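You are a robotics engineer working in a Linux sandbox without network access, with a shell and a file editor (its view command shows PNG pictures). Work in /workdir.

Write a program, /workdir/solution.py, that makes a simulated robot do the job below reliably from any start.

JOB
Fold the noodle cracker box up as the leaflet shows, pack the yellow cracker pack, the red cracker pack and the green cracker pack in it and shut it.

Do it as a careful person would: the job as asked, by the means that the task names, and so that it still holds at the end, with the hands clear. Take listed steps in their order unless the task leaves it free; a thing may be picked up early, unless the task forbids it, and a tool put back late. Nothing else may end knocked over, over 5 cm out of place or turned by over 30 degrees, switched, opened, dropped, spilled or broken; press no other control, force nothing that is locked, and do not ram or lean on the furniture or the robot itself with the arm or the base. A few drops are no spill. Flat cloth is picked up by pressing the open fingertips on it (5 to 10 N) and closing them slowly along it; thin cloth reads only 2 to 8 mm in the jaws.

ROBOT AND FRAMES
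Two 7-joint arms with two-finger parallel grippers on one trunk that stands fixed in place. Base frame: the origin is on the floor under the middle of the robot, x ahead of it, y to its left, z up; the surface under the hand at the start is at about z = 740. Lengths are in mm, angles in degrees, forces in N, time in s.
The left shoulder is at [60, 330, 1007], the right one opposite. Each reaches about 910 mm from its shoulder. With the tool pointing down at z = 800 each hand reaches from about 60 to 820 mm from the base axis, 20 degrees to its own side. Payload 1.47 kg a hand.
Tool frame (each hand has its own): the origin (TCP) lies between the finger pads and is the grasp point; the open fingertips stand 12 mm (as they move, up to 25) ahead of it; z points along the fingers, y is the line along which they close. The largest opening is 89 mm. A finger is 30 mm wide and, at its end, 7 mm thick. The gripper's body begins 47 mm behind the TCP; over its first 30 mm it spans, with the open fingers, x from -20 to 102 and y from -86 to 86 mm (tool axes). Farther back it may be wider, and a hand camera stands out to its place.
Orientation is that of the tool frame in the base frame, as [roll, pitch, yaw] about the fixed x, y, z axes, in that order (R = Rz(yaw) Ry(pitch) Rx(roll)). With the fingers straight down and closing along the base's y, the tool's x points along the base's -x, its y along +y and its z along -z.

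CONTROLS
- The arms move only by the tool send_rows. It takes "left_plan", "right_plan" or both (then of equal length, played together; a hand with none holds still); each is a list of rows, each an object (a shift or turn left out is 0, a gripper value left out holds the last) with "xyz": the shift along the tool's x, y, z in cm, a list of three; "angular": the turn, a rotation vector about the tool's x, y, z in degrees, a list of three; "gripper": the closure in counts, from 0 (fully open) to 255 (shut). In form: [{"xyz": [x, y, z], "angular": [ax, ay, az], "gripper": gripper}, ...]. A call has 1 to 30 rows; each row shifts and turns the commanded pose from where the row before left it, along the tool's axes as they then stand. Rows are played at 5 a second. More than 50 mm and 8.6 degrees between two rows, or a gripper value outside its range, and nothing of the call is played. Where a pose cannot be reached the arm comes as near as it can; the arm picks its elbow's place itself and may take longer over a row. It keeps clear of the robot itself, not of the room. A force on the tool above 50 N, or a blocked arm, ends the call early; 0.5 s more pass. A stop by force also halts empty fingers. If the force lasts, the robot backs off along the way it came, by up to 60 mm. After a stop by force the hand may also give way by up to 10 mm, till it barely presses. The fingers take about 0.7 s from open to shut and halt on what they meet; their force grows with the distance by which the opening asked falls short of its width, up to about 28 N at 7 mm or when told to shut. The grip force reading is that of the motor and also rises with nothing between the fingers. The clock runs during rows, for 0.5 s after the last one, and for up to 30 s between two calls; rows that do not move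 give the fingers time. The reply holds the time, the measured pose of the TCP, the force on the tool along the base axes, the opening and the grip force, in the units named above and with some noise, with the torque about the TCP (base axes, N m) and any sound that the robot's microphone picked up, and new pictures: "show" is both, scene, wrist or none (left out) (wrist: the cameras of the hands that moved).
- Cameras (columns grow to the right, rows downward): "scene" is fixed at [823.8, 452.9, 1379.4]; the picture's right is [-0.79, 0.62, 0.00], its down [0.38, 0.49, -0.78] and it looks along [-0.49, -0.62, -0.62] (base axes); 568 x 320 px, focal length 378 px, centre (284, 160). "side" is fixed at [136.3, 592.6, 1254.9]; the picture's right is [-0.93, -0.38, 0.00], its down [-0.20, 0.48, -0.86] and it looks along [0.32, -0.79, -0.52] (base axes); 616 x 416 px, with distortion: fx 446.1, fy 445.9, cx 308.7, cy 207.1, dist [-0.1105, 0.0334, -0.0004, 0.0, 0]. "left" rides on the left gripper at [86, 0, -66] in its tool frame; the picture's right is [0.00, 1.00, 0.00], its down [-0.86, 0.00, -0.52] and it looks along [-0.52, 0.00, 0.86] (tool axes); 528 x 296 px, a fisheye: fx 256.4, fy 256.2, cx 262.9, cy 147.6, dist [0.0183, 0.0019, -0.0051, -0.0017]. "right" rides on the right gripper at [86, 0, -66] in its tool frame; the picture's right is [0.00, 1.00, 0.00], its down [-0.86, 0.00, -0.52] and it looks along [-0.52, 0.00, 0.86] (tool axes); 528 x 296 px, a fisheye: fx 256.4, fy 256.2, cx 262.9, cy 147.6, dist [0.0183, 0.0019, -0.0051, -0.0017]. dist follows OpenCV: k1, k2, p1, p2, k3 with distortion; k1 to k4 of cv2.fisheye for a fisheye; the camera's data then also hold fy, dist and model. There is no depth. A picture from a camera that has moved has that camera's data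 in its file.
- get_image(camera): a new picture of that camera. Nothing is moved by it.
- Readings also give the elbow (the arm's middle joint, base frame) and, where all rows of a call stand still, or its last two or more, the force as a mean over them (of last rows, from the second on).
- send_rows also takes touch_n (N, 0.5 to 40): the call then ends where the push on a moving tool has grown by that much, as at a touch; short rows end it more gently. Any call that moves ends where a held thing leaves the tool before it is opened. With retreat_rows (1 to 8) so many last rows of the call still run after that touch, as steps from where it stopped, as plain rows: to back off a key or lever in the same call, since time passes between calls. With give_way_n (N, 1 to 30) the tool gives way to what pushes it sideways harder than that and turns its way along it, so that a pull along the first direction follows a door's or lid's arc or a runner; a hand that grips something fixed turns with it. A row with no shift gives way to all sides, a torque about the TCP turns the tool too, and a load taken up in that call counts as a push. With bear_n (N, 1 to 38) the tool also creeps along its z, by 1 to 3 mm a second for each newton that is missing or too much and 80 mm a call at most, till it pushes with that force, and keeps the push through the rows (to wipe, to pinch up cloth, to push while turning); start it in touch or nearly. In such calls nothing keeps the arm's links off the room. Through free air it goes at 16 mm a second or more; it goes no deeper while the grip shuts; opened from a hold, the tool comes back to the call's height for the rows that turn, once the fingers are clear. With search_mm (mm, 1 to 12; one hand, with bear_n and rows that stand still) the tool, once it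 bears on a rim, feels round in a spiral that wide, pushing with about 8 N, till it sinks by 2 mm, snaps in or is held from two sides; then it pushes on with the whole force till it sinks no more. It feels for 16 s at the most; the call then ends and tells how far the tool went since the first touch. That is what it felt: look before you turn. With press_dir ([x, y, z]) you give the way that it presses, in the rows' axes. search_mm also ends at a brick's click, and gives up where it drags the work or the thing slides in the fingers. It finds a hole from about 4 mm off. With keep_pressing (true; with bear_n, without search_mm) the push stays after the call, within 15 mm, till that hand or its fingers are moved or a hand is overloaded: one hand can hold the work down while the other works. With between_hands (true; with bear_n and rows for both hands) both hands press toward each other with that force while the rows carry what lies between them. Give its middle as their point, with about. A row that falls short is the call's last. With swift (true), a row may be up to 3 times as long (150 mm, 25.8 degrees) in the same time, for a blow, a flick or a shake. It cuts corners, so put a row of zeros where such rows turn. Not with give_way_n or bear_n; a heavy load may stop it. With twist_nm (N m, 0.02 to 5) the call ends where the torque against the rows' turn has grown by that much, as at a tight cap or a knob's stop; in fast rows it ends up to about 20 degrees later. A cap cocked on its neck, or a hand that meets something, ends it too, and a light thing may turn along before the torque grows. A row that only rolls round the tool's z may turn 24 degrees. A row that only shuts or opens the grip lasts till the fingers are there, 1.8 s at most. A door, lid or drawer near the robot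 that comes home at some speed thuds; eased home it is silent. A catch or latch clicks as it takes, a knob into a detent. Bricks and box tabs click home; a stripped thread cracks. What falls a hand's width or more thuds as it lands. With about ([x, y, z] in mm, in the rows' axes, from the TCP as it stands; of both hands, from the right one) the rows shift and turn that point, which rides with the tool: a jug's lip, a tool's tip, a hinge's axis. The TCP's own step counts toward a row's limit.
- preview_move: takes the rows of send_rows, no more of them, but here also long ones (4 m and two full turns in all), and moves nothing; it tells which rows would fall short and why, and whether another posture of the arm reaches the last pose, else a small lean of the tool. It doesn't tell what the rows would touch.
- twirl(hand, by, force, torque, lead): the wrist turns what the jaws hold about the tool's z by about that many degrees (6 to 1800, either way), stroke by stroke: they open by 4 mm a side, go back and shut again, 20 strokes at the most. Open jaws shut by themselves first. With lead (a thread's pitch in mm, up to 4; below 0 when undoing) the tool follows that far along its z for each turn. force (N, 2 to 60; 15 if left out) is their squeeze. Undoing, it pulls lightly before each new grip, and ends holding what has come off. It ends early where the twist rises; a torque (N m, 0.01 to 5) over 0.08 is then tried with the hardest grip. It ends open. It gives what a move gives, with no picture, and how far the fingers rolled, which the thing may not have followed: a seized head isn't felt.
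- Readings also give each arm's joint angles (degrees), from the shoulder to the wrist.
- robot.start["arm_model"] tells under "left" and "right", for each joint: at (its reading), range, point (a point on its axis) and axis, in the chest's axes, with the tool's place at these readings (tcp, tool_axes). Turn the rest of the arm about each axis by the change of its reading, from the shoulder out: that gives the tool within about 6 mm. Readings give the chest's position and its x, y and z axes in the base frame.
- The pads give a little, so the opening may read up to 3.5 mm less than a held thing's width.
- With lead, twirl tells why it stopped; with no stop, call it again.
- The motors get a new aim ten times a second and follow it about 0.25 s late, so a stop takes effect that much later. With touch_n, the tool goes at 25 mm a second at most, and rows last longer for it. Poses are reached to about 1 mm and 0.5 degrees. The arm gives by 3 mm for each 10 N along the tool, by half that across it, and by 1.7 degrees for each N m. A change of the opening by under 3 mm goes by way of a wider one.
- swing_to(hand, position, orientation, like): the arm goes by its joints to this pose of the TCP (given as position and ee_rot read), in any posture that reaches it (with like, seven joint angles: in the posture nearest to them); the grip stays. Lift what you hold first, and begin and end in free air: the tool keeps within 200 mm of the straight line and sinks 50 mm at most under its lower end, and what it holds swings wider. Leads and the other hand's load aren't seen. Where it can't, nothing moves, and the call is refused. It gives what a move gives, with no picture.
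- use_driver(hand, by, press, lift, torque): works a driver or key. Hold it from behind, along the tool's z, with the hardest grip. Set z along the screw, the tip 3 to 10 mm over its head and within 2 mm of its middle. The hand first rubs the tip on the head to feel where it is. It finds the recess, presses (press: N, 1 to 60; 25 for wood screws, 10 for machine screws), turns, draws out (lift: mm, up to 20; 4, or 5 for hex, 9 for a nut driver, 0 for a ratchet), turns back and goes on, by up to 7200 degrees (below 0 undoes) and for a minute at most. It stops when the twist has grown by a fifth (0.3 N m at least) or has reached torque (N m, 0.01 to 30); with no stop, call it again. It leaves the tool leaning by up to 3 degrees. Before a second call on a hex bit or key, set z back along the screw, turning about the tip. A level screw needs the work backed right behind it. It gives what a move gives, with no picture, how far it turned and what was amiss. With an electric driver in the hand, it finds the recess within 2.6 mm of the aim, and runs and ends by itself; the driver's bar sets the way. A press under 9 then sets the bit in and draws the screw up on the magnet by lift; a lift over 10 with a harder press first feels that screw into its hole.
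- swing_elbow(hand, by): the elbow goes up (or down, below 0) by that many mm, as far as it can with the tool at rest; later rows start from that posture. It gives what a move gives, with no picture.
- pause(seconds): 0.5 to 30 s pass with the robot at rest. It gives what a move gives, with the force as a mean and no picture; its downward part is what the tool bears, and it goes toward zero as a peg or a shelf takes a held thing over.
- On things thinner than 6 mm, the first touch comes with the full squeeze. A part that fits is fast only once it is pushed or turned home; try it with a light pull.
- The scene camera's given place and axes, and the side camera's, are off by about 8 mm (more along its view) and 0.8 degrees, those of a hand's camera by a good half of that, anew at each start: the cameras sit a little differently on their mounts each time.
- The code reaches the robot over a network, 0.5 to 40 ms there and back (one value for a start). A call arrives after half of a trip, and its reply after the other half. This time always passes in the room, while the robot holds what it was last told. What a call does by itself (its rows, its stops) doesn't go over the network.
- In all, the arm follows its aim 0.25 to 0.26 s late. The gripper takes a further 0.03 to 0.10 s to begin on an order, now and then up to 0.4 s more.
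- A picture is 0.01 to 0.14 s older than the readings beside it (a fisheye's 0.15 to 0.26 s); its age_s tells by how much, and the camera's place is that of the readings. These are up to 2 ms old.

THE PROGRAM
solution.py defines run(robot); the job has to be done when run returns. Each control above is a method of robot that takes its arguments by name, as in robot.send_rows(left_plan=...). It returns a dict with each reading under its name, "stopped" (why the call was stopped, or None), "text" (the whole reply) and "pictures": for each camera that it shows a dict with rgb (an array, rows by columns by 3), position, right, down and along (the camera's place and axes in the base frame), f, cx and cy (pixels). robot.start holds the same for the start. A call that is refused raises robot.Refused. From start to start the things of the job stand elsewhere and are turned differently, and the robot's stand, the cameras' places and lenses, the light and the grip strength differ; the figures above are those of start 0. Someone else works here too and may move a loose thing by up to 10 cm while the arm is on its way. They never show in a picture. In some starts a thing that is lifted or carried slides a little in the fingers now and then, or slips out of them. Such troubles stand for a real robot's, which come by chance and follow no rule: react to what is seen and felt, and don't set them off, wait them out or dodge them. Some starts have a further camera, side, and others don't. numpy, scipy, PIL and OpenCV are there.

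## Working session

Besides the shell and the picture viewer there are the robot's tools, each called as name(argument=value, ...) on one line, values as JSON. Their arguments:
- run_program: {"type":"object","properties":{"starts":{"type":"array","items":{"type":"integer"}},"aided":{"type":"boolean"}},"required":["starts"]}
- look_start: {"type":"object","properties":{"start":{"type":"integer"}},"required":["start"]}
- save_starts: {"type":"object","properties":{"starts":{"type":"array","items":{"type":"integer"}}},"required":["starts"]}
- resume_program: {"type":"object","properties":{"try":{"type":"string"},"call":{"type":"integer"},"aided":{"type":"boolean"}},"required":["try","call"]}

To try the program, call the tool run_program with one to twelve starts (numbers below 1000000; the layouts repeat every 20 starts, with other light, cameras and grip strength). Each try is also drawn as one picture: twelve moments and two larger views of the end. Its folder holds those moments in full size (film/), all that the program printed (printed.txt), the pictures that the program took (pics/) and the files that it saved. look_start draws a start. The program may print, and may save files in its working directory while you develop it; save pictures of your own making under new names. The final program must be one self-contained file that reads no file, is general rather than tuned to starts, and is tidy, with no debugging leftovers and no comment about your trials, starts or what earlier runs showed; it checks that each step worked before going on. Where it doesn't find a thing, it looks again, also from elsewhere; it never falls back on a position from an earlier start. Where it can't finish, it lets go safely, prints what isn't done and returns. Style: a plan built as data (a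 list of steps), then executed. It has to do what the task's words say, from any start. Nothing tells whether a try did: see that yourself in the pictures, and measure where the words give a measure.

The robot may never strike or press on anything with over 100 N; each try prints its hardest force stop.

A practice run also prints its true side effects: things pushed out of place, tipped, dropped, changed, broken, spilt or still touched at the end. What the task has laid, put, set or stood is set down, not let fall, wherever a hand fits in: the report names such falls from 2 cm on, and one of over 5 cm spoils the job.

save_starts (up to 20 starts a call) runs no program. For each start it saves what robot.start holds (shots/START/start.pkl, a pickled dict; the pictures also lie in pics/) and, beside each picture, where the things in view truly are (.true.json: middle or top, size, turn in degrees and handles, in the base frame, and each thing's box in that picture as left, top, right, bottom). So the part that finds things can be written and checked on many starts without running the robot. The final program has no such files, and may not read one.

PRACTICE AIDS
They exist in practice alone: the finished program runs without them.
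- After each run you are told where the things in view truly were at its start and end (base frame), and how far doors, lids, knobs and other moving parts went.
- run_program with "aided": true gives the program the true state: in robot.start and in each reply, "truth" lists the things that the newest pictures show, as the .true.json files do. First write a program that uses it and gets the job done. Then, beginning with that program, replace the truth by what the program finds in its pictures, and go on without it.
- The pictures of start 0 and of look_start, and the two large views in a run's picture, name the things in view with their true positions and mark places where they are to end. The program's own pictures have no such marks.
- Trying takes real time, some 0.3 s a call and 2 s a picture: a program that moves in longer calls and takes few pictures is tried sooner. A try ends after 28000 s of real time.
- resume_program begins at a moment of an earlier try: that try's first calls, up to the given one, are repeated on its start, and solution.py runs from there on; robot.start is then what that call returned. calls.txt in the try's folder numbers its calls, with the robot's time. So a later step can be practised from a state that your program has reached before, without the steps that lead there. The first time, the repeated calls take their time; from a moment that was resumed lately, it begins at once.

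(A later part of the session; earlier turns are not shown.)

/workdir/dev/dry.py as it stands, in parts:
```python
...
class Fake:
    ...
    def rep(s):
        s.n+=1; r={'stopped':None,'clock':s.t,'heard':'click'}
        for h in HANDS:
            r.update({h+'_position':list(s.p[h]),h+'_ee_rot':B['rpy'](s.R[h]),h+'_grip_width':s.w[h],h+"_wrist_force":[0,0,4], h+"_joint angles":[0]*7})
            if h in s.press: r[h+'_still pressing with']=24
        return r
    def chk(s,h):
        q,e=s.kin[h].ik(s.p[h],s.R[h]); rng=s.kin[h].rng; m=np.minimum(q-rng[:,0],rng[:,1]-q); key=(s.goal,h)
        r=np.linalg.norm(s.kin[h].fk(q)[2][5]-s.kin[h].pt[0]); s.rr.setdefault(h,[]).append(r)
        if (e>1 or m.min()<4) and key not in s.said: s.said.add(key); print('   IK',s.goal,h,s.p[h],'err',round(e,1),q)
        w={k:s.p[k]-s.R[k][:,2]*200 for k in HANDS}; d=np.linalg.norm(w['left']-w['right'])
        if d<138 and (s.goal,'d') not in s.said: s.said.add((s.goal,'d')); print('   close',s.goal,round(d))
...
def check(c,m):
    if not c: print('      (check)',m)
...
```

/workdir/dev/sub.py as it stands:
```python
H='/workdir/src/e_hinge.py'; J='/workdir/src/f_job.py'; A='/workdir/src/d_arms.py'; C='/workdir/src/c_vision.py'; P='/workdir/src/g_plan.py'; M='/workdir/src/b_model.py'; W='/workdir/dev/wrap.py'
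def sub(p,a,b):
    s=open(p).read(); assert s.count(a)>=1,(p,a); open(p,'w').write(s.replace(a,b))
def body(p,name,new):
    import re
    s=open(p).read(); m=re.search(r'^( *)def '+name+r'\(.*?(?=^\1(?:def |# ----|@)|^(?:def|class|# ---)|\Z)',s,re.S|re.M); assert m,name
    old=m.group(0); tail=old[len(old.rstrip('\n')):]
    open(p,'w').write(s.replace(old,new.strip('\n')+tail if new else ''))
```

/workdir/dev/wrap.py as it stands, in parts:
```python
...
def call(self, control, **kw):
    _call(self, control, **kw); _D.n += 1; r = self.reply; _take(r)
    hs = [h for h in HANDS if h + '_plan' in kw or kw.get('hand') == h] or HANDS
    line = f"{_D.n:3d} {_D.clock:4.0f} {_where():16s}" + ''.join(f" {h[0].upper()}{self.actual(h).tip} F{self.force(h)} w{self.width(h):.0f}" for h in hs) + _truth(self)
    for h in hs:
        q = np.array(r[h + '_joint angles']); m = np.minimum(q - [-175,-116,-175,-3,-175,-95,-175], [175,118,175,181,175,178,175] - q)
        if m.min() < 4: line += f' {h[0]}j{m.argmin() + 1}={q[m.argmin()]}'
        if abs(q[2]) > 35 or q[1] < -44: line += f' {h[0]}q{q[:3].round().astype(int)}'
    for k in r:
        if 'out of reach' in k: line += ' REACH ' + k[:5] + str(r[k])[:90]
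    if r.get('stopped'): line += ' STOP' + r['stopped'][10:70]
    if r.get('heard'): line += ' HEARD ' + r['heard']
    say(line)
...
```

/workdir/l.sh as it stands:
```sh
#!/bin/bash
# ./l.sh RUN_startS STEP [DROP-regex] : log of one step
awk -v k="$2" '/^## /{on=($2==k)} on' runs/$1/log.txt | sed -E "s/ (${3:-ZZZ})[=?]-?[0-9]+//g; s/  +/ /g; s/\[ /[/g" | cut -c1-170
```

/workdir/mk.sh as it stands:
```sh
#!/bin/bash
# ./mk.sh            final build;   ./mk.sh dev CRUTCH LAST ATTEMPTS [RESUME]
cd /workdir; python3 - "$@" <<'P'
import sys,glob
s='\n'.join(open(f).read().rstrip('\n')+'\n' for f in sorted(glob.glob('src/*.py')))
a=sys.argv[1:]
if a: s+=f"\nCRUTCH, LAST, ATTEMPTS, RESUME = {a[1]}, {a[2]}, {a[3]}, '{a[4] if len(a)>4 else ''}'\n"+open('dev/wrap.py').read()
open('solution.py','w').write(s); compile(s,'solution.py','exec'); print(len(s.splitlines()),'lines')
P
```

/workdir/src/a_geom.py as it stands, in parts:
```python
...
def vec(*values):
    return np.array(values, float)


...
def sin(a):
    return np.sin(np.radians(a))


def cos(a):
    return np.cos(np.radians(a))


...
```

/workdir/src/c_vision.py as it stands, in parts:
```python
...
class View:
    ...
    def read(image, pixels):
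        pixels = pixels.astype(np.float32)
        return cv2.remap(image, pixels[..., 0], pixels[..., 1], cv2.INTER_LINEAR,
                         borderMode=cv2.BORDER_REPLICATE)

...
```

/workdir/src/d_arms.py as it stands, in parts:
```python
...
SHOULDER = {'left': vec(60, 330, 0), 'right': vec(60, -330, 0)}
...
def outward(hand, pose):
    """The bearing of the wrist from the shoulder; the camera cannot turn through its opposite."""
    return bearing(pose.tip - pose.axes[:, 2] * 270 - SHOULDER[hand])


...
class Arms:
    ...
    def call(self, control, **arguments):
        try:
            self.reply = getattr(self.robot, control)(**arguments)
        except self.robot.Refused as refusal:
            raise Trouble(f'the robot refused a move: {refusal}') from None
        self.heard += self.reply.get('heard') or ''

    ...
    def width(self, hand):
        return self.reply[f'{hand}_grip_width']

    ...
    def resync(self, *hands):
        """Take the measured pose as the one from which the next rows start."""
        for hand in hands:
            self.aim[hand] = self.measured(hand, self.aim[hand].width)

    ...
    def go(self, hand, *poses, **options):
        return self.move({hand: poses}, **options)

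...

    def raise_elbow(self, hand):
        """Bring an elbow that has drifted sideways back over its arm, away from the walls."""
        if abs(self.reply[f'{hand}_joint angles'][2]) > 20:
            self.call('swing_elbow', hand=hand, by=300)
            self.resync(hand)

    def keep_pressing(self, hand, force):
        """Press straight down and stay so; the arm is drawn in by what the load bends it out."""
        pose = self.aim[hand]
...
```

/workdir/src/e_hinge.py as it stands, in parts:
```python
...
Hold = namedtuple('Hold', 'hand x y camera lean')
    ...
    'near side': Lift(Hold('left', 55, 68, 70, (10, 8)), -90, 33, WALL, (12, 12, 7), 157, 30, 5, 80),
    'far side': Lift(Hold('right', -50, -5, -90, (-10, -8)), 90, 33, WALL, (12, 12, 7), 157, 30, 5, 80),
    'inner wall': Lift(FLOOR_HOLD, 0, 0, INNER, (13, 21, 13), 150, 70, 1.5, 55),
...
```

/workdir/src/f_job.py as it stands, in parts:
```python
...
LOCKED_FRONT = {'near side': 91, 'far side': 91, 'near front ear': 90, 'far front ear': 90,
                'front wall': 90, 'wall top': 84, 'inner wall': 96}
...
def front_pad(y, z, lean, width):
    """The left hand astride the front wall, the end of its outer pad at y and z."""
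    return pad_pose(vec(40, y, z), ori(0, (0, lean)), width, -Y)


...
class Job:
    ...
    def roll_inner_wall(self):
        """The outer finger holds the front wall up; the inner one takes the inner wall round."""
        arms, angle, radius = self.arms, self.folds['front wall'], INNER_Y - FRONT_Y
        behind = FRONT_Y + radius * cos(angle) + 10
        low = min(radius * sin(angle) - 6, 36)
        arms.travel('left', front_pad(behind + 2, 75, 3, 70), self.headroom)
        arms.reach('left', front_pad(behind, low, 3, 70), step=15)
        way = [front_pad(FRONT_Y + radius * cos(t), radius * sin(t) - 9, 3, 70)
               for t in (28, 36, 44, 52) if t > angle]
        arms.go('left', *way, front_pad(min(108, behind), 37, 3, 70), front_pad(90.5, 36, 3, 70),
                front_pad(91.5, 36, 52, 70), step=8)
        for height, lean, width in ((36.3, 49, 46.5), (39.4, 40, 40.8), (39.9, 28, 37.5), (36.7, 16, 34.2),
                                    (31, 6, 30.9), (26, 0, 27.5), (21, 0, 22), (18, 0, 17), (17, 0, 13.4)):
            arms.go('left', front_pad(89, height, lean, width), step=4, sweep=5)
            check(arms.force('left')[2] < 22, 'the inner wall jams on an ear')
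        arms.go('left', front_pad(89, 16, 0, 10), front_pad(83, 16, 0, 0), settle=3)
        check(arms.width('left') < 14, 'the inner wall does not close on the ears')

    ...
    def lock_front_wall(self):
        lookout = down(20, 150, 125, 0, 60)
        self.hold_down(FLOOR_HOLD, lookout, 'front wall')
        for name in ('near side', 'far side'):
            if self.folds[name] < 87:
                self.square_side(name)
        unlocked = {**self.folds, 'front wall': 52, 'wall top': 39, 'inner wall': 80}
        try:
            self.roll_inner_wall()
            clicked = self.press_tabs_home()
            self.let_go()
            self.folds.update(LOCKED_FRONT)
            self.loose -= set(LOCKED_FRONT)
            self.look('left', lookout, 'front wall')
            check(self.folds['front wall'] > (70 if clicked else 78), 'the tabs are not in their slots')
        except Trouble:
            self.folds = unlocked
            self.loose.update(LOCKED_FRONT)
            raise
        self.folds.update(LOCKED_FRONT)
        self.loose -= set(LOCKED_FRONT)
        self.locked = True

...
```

```bash
cd /workdir && ./l.sh 050_start2 9 'NBE|FBE' | head -26 | cut -c1-150; ./l.sh 049_start8 9 'NBE|FBE' | sed -n 4,36p | cut -c1-150;  ./l.sh 050_start2 7 'NS|FS|NBE|FBE|NFE|FFE' | tail -22| cut -c1-120
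```

```text
## 9 fold the inner wall over the ears and lock its tabs call 201 t 278 frame [400.2 -100.8 740. ] 7.5 box[-1.2 -0. ]-0 NS=88 FS=88 NFE=89 FFE=88 FW=2
202 280 find_box:918 L[20.4 149.7 125.2] F[0.3 0.2 -1.5] w61 box[-1.2 -0. ]-0 NS=88 FS=88 NFE=89 FFE=88 FW=23 WT=1 IW=67
 V27 l share 0.88 n122 0.3s doubt[0.5 0.7 0.1] err[2.7 0.6]0.6 FBE-34(-36) FFE90(88) FS90(88) FW*25(23) NBE-36(-38) NFE89(89) NS85(88)
204 283 square_side:1208 L[-92.7 39.3 91.6] F[0.4 0.6 0.4] w61 box[-2.7 -0.6]-1 NS=88 FS=88 NFE=89 FFE=88 FW=23 WT=1 IW=67
205 285 square_side:1209 L[-73.5 40.6 35.4] F[-4.4 0.3 0.4] w62 box[-2.7 -0.6]-1 NS=92 FS=88 NFE=89 FFE=88 FW=23 WT=1 IW=67
206 287 square_side:1210 L[-87.7 38.1 91.2] F[0.5 -0.2 -0.3] w61 box[-2.7 -0.6]-1 NS=92 FS=88 NFE=89 FFE=88 FW=23 WT=1 IW=67
207 287 roll_inner_:1217 L[-87.8 39.4 100.4] F[1. -0.2 -1.1] w61 box[-2.7 -0.6]-1 NS=92 FS=88 NFE=89 FFE=88 FW=23 WT=1 IW=67
208 290 roll_inner_:1217 L[41.1 114.5 75.2] F[-0.2 -0.7 -0.4] w69 box[-2.7 -0.6]-1 NS=92 FS=88 NFE=89 FFE=88 FW=23 WT=1 IW=67
209 292 roll_inner_:1218 L[39. 111.5 19.3] F[-0.2 0.3 0.2] w69 box[-2.7 -0.6]-1 NS=92 FS=88 NFE=89 FFE=88 FW=23 WT=1 IW=67
210 293 roll_inner_:1218 L[39.8 112.1 18.5] F[-0.2 -0.4 0.1] w69 box[-2.7 -0.6]-1 NS=92 FS=88 NFE=89 FFE=88 FW=23 WT=1 IW=67
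211 297 roll_inner_:1221 L[39.5 71.3 64.8] F[-0.5 3. -1.3] w70 box[-2.7 -0.6]-1/1 NS=92 FS=88 NFE=90 FFE=89 FW=78 WT=1 IW=67 BW=1 lq[-41 55 79]
212 298 roll_inner_:1225 L[40.2 75. 54.9] F[0.2 2.7 -1.8] w47 box[-2.7 -0.6]-1 NS=92 FS=88 NFE=90 FFE=89 FW=83 WT=1 IW=70 lq[-40 50 77]
213 299 roll_inner_:1225 L[39.5 74.2 51.9] F[1.2 3.2 -2. ] w39 box[-2.7 -0.6]-1 NS=92 FS=88 NFE=90 FFE=89 FW=85 WT=2 IW=79 lq[-29 33 69]
214 300 roll_inner_:1225 L[38.9 72.5 48.9] F[0.8 2.4 -1. ] w38 box[-2.7 -0.6]-1 NS=92 FS=88 NFE=90 FFE=89 FW=85 WT=2 IW=91 lq[-3 18 44]
215 302 roll_inner_:1225 L[40.1 73.3 43. ] F[0.3 3. 1.4] w33 box[-2.7 -0.6]-1 NS=92 FS=88 NFE=90 FFE=89 FW=87 WT=4 IW=106
216 303 roll_inner_:1225 L[39.6 74.7 35.9] F[-0.1 1.2 -0.1] w33 box[-2.7 -0.6]-1 NS=92 FS=89 NFE=90 FFE=89 FW=84 WT=5 IW=121 STOP row 3 (left hand): t
217 304 roll_inner_:1225 L[39.6 72.2 34.3] F[-0.8 1.9 4.2] w30 box[-2.7 -0.6]-1 NS=92 FS=89 NFE=90 FFE=90 FW=90 WT=5 IW=122
218 305 roll_inner_:1225 L[40.2 74. 28.4] F[-0.6 1.5 3.8] w28 box[-2.7 -0.6]-1 NS=92 FS=89 NFE=90 FFE=90 FW=89 WT=7 IW=132
219 307 roll_inner_:1225 L[40.5 75.2 23.3] F[0.1 -0.5 1.6] w24 box[-2.7 -0.6]-1 NS=92 FS=89 NFE=90 FFE=90 FW=90 WT=9 IW=139 STOP row 2 (left hand): th
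220 308 roll_inner_:1225 L[40.6 75.3 23.3] F[0.9 -3.4 2.6] w24 box[-2.7 -0.6]-1 NS=92 FS=89 NFE=90 FFE=90 FW=90 WT=9 IW=139
221 309 roll_inner_:1225 L[40.8 76.9 22.8] F[-0.9 -2.8 6.9] w21 box[-2.7 -0.6]-1 NS=92 FS=90 NFE=90 FFE=90 FW=90 WT=15 IW=138
222 310 roll_inner_:1225 L[40.5 77.3 22.7] F[-0.1 -4. 8. ] w19 box[-2.7 -0.6]-1 NS=92 FS=90 NFE=90 FFE=90 FW=91 WT=18 IW=137
223 311 roll_inner_:1227 L[40.5 78.1 21.8] F[-0.6 -3.9 8.3] w18 box[-2.7 -0.6]-1 NS=92 FS=90 NFE=90 FFE=90 FW=91 WT=25 IW=135
!! Could not fold the inner wall over the ears and lock its tabs: the inner wall does not close on the ears.
224 313 let_go:967 L[40.1 80.1 18.3] F[-0.4 -2.5 3.5] w29 box[-2.7 -0.6]-1 NS=92 FS=90 NFE=90 FFE=90 FW=90 WT=18 IW=136
225 314 let_go:969 L[40. 81.7 100.9] F[0.3 -1.7 -0.3] w28 box[-2.5 0.4]-1 NS=92 FS=90 NFE=90 FFE=88 FW=52 WT=10 IW=81
200 284 square_side:1180 L[-93.3 39.1 90.6] F[-0. -0.3 -0.2] w60 box[-1. -0.3]0 NS=88 FS=91 NFE=87 FFE=90 FW=23 WT=1 IW=68 lj7=174.6
201 286 square_side:1181 L[-71.7 40.1 35.6] F[-4.2 0.5 0.9] w61 box[-1. -0.3]0 NS=91 FS=91 NFE=87 FFE=90 FW=22 WT=1 IW=68 lj7=172.7
202 288 square_side:1182 L[-85.8 40.4 92.8] F[-0.5 0.2 -0.2] w61 box[-1. -0.3]0 NS=91 FS=91 NFE=87 FFE=90 FW=22 WT=1 IW=68
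203 289 roll_inner_:1189 L[-86. 40. 99.9] F[-1.3 0.2 -0.2] w61 box[-0.9 0.6]0 NS=91 FS=91 NFE=87 FFE=90 FW=22 WT=1 IW=68
204 292 roll_inner_:1189 L[-0.5 115.3 76.7] F[-0.2 1. 0.2] w70 box[-0.9 0.6]0 NS=91 FS=91 NFE=87 FFE=90 FW=22 WT=1 IW=68
205 294 roll_inner_:1190 L[0.4 111.3 19.1] F[0.2 0.4 -0.2] w70 box[-0.9 0.6]0 NS=91 FS=91 NFE=87 FFE=90 FW=22 WT=1 IW=68
206 295 roll_inner_:1190 L[0.3 112.7 18.9] F[1.1 0.8 -0.5] w70 box[-0.9 0.6]0 NS=91 FS=91 NFE=87 FFE=90 FW=22 WT=1 IW=68
207 298 roll_inner_:1193 L[0.3 71.7 63.8] F[0.1 3. -1.2] w73 box[-0.9 0.6]0 NS=91 FS=91 NFE=89 FFE=90 FW=78 WT=1 IW=68
208 300 roll_inner_:1202 L[0.5 74.8 54.4] F[1.3 2.8 -1.2] w48 box[-0.9 0.6]0 NS=91 FS=91 NFE=89 FFE=90 FW=84 WT=1 IW=69
209 300 roll_inner_:1202 L[0. 74.7 52.6] F[0.3 2.1 -0.7] w38 box[-0.9 0.6]0 NS=91 FS=91 NFE=90 FFE=90 FW=87 WT=1 IW=77
210 302 roll_inner_:1202 L[-0.3 73.3 49.2] F[0.1 3.4 -0.6] w38 box[-0.9 0.6]0 NS=91 FS=91 NFE=89 FFE=90 FW=86 WT=2 IW=90
211 304 roll_inner_:1202 L[0.3 73. 42.4] F[1.3 1.5 1.2] w34 box[-0.9 0.6]0 NS=91 FS=91 NFE=90 FFE=90 FW=87 WT=4 IW=106
212 305 roll_inner_:1202 L[0.4 73.9 34.2] F[-0. 0.6 3.4] w32 box[-0.9 0.6]0 NS=91 FS=91 NFE=90 FFE=90 FW=87 WT=6 IW=122
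213 306 roll_inner_:1202 L[0.5 76. 28.4] F[-0.2 1. 3.7] w27 box[-0.9 0.6]0 NS=91 FS=91 NFE=90 FFE=90 FW=88 WT=7 IW=134
214 307 roll_inner_:1202 L[0. 74.7 26.1] F[0.1 2.2 6.8] w28 box[-0.9 0.6]0 NS=91 FS=91 NFE=90 FFE=90 FW=89 WT=7 IW=134 STOP row 2 (left hand): the hel
215 308 roll_inner_:1202 L[-0. 77.1 23.4] F[1.7 -0.8 0.9] w23 box[-0.9 0.6]0 NS=91 FS=91 NFE=90 FFE=90 FW=90 WT=9 IW=140 STOP row 2 (left hand): the h
216 309 roll_inner_:1202 L[0. 77.2 23.3] F[-1.1 -0.8 5. ] w23 box[-0.9 0.6]0 NS=91 FS=91 NFE=90 FFE=90 FW=90 WT=9 IW=141
217 310 roll_inner_:1202 L[0.2 77.9 22.6] F[0.4 -2.3 6.7] w21 box[-0.9 0.6]0 NS=91 FS=91 NFE=90 FFE=90 FW=91 WT=14 IW=140
218 311 roll_inner_:1202 L[0. 78.7 22.3] F[-1.9 -3.2 7. ] w19 box[-0.9 0.6]0 NS=91 FS=91 NFE=90 FFE=90 FW=91 WT=20 IW=137
219 312 roll_inner_:1202 L[0.4 79.7 22. ] F[-2.1 -1.8 10. ] w17 box[-0.9 0.6]0 NS=91 FS=91 NFE=90 FFE=90 FW=91 WT=25 IW=136
220 314 roll_inner_:1204 L[0.3 80.9 20.6] F[-0.7 -1.6 7.6] w15 box[-0.9 0.6]0 NS=91 FS=91 NFE=90 FFE=90 FW=91 WT=34 IW=132
221 316 roll_inner_:1205 L[0.1 82.8 18.4] F[-4. 6.6 18.1] w11 box[-0.9 0.6]0 NS=91 FS=91 NFE=90 FFE=90 FW=91 WT=50 IW=126
222 316 press_tabs_:1210 R[7.5 -51.6 22.3] F[0.4 0. 0. ] w0 box[-0. -0.5]0 NS=91 FS=91 NFE=90 FFE=90 FW=91 WT=55 IW=124
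223 317 press_tabs_:1211 R[8. -51.6 95.3] F[-0.8 0.3 -0.2] w0 box[-0.1 -1.5]0 NS=91 FS=91 NFE=90 FFE=90 FW=91 WT=58 IW=122
224 323 press_tabs_:1216 R[-79.1 -89.9 99.9] F[0.8 0.9 -0.8] w0 box[-0.1 -1.5]0 NS=91 FS=92 NFE=90 FFE=90 FW=91 WT=59 IW=120
225 325 press_tabs_:1217 R[-72.8 84. 70.1] F[-6.2 -2.4 2.2] w0 box[5.1 -0.2]0/1 NS=91 FS=92 NFE=90 FFE=90 FW=90 WT=60 IW=120 BW=-1
226 326 press_tabs_:1217 R[-73. 85.2 69.6] F[-7.3 -3.7 2.1] w0 box[5.1 -0.2]0/1 NS=91 FS=92 NFE=90 FFE=90 FW=90 WT=60 IW=120 BW=-1
227 327 press_tabs_:1218 R[-72.9 87.1 58.5] F[-5.9 -0.6 2.6] w0 box[5.1 -0.2]0 NS=91 FS=92 NFE=90 FFE=90 FW=90 WT=60 IW=120
228 330 press_tabs_:1219 L[4.5 83.8 13.7] F[7.3 1.1 4.4] w12 box[3.4 2.1]-1 NS=91 FS=92 NFE=90 FFE=90 FW=91 WT=50 IW=124
229 331 press_tabs_:1223 L[4.8 83.9 12.8] F[5.5 2.8 6.1] w12 R[-72.4 86.8 55.2] F[-8.3 -1.5 5.3] w0 box[3.4 2.1]-1 NS=91 FS=92 NFE=90 FFE=90 FW=91 WT=
230 333 press_tabs_:1223 L[4.7 85.3 11.5] F[6.8 4.7 6.4] w10 R[-72.1 87.1 54.1] F[-9.8 -2.7 12.1] w0 box[3.4 2.1]-1/1 NS=91 FS=92 NFE=90 FFE=90 FW=91 
231 334 press_tabs_:1223 L[4.8 85.3 11.3] F[6.9 4.7 7.3] w10 R[-71.5 87.3 53.7] F[-14.5 -3.4 19.6] w0 box[3.4 2.1]-1/1 NS=91 FS=92 NFE=90 FFE=90 FW=90
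232 334 press_tabs_:1223 L[4.9 85.4 11. ] F[5.9 7.5 10.6] w10 R[-70.8 87.9 53.2] F[-18. -7.6 29.4] w0 box[3.4 2.1]-1/1 NS=91 FS=92 NFE=90 FFE=90 FW=90
171 240 pry:799 L[-1.5 143.6 16. ] F[-0.6 15.5 2.6] w74 box[-1.1 -4.3]-0 FW=1 WT=6 IW=6
172 242 pry:799 L[-0.4 138.6 23.9] F[-2.5 19.8 4.7] w75 box[-0.2 -5.4]-0 WT=13 IW=13
173 243 pry:799 L[-0.4 134.1 31.3] F[-1.1 18.1 7.7] w75 box[-0.3 -6.4]-0 WT=15 IW=22
174 244 pry:804 L[-1.3 164. 39.4] F[-0.3 0.2 -0.8] w70 box[-0.2 -5.4]-0 IW=6
175 245 find_box:918 L[-3.5 164.4 100.7] F[-0.5 -0. 0.2] w70 box[-0.2 -5.4]-0 IW=6
176 246 find_box:918 L[2.1 166.5 125.7] F[0.3 -0.3 -0.5] w70 box[-0.2 -5.4]-0 IW=6
 V23 l share 0.77 n139 0.1s doubt[0.4 0.3 0.2] err[2.6 0.9]0.2 FFE90(88) NFE90(89) NS84(88)
178 248 catch_edge:775 L[-0.5 160.7 6.5] F[-0.2 -0.7 -0.4] w70 box[-2.6 -0.9]-0 IW=6
179 248 catch_edge:775 L[-0.4 160.6 6.9] F[-0.4 -1.2 -0.7] w70 box[-2.6 -0.9]-0 IW=6
180 249 catch_edge:776 L[0.5 159.6 4.7] F[-0.3 0.3 -0.1] w70 box[-2.5 0.1]-0 IW=6
181 250 catch_edge:776 L[1.2 158.6 3.8] F[0.3 0.8 0.2] w70 box[-2.5 0.1]-0 IW=6
182 251 catch_edge:780 L[1.5 151.3 4.2] F[0.4 2.8 -0.3] w71 box[-2.5 0.1]-0 IW=6
183 252 catch_edge:780 L[1.2 150.3 4.5] F[0.7 7.7 -0.1] w72 box[-2.5 0.1]-0 IW=6
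184 253 catch_edge:780 L[1.3 149.7 4.4] F[0.6 11.5 0.4] w73 box[-2.5 0.1]-0 IW=6
185 257 stand_up:820 L[0.8 110.1 37.6] F[1.5 3.7 2.6] w70 box[-2.6 -0.9]-0 FW=6 WT=11 IW=66
186 259 fold_over:835 L[1.3 79.8 29. ] F[0.2 5.2 1.4] w70 box[-2.6 -0.9]-0 FW=6 WT=11 IW=129
187 260 fold_over:836 L[1.4 75.4 24.7] F[0.2 3.1 1.1] w70 box[-2.6 -0.9]-0 FW=3 WT=10 IW=139
188 262 fold_over:844 L[1.5 75.2 24.7] F[-0.6 3.3 1.9] w70 R[13.1 -57.3 5.3] F[-0.4 -6.7 23. ] w0 box[-2.6 -0.9]-0 FW=3 
189 264 fold_over:846 L[1.5 145.8 76.5] F[-0.5 0.8 -0.1] w60 box[-2.6 -0.9]-0 FW=1 WT=1 IW=76
190 265 find_box:918 L[1. 145.5 99.6] F[0.3 0.5 -0.1] w60 box[-2.5 0.1]-0 FW=1 WT=1 IW=76
191 266 find_box:918 L[-1.2 166.4 125.8] F[-0.2 1. -0.6] w70 box[-2.5 0.1]-0 FW=1 WT=1 IW=76
 V24 l share 0.84 n142 0.3s doubt[0.7 0.3 0.2] err[-0.3 2.9]1.0 FFE89(88) IW*92(76)! NFE93(89) NS87(88) BAD
```

```bash
cd /workdir && cat > /tmp/ed.py <<'E'
exec(open('/workdir/dev/sub.py').read())
sub(H,"Hold('right', -50, -5, -90, (-10, -8))","Hold('right', -50, -5, -90, (-3, -14))")
body(A,'raise_elbow','''
    def raise_elbow(self, hand):
        """Bring an elbow that has drifted sideways back over its arm, away from the walls."""
        across = outward(hand, self.aim[hand]) + 90
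        if abs((self.reply[f'{hand}_elbow'] - SHOULDER[hand]) @ vec(cos(across), sin(across), 0)) > 90:
            self.call('swing_elbow', hand=hand, by=300)
            self.resync(hand)
''')
sub(J,"""        check(arms.width('left') < 14, 'the inner wall does not close on the ears')""","""        arms.go('left', front_pad(83, 11, 0, 0), step=2, settle=4)
        check(arms.width('left') < 15, 'the inner wall does not close on the ears')""")
sub(J,"""        unlocked = {**self.folds, 'front wall': 52, 'wall top': 39, 'inner wall': 80}
""","""        unlocked = {**self.folds, 'front wall': 52, 'wall top': 25, 'inner wall': 80}, set(self.loose)
""")
sub(J,"""            self.folds = unlocked
            self.loose.update(LOCKED_FRONT)
""","""            self.folds, self.loose = unlocked
""")
sub(W,"""        if 'out of reach' in k: line""","""        if 'out of reach' in k and control != 'swing_elbow': line""")
sub(W,"""        if abs(q[2]) > 35 or q[1] < -44: line += f' {h[0]}q{q[:3].round().astype(int)}'""","""        if control == 'swing_elbow' or (q[1] < -44 and abs(q[2]) < 90) or abs(q[5]) < 9: line += f' {h[0]}q{q[:6].round().astype(int)}'""")
sub('/workdir/dev/dry.py','h+"_joint angles":[0]*7','h+"_elbow":SHOULDER[h]')
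sub('/workdir/dev/dry.py','if (e>1 or m.min()<4)','if (e>1 or m.min()<2 or abs(q[5])<9)')
E
python3 /tmp/ed.py && ./mk.sh dev 1 99 2 && for s in 2 18; do python3 dev/dry.py $s 2>&1 | grep -v '(check)' | tail -15; done
```

```text
1653 lines
   IK find the blank and the packs left [ 472.  354. 1048.] err 0.0 [ -3. -13.   0. 117.   0.  76. 177.]
   close crease the near wing 136
   41s crease the near wing {'right': (153, 361)}
   close crease the flap 136
   47s shut the lid with its wings and flap inside {'left': (362, 636)}
2 time 697 calls 431 pics 71
   close fold up the near side 131
   IK fold up the near side right [ 259. -213.  786.] err 0.0 [ 31. -29.   0. 180.  -5.  25. 120.]
   44s fold up the near side {'right': (138, 312)}
   close fold up the far side 131
   49s fold up the far side {'left': (486, 631)}
   IK turn in the near back ear right [ 258. -222.  774.] err 0.0 [ 29. -25.   0. 180.  -3.  22.  77.]
   24s turn in the near back ear {'right': (138, 299)}
   close crease the near wing 136
   41s crease the near wing {'right': (144, 355)}
   close crease the flap 136
   47s shut the lid with its wings and flap inside {'left': (362, 636)}
18 time 698 calls 431 pics 71
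```

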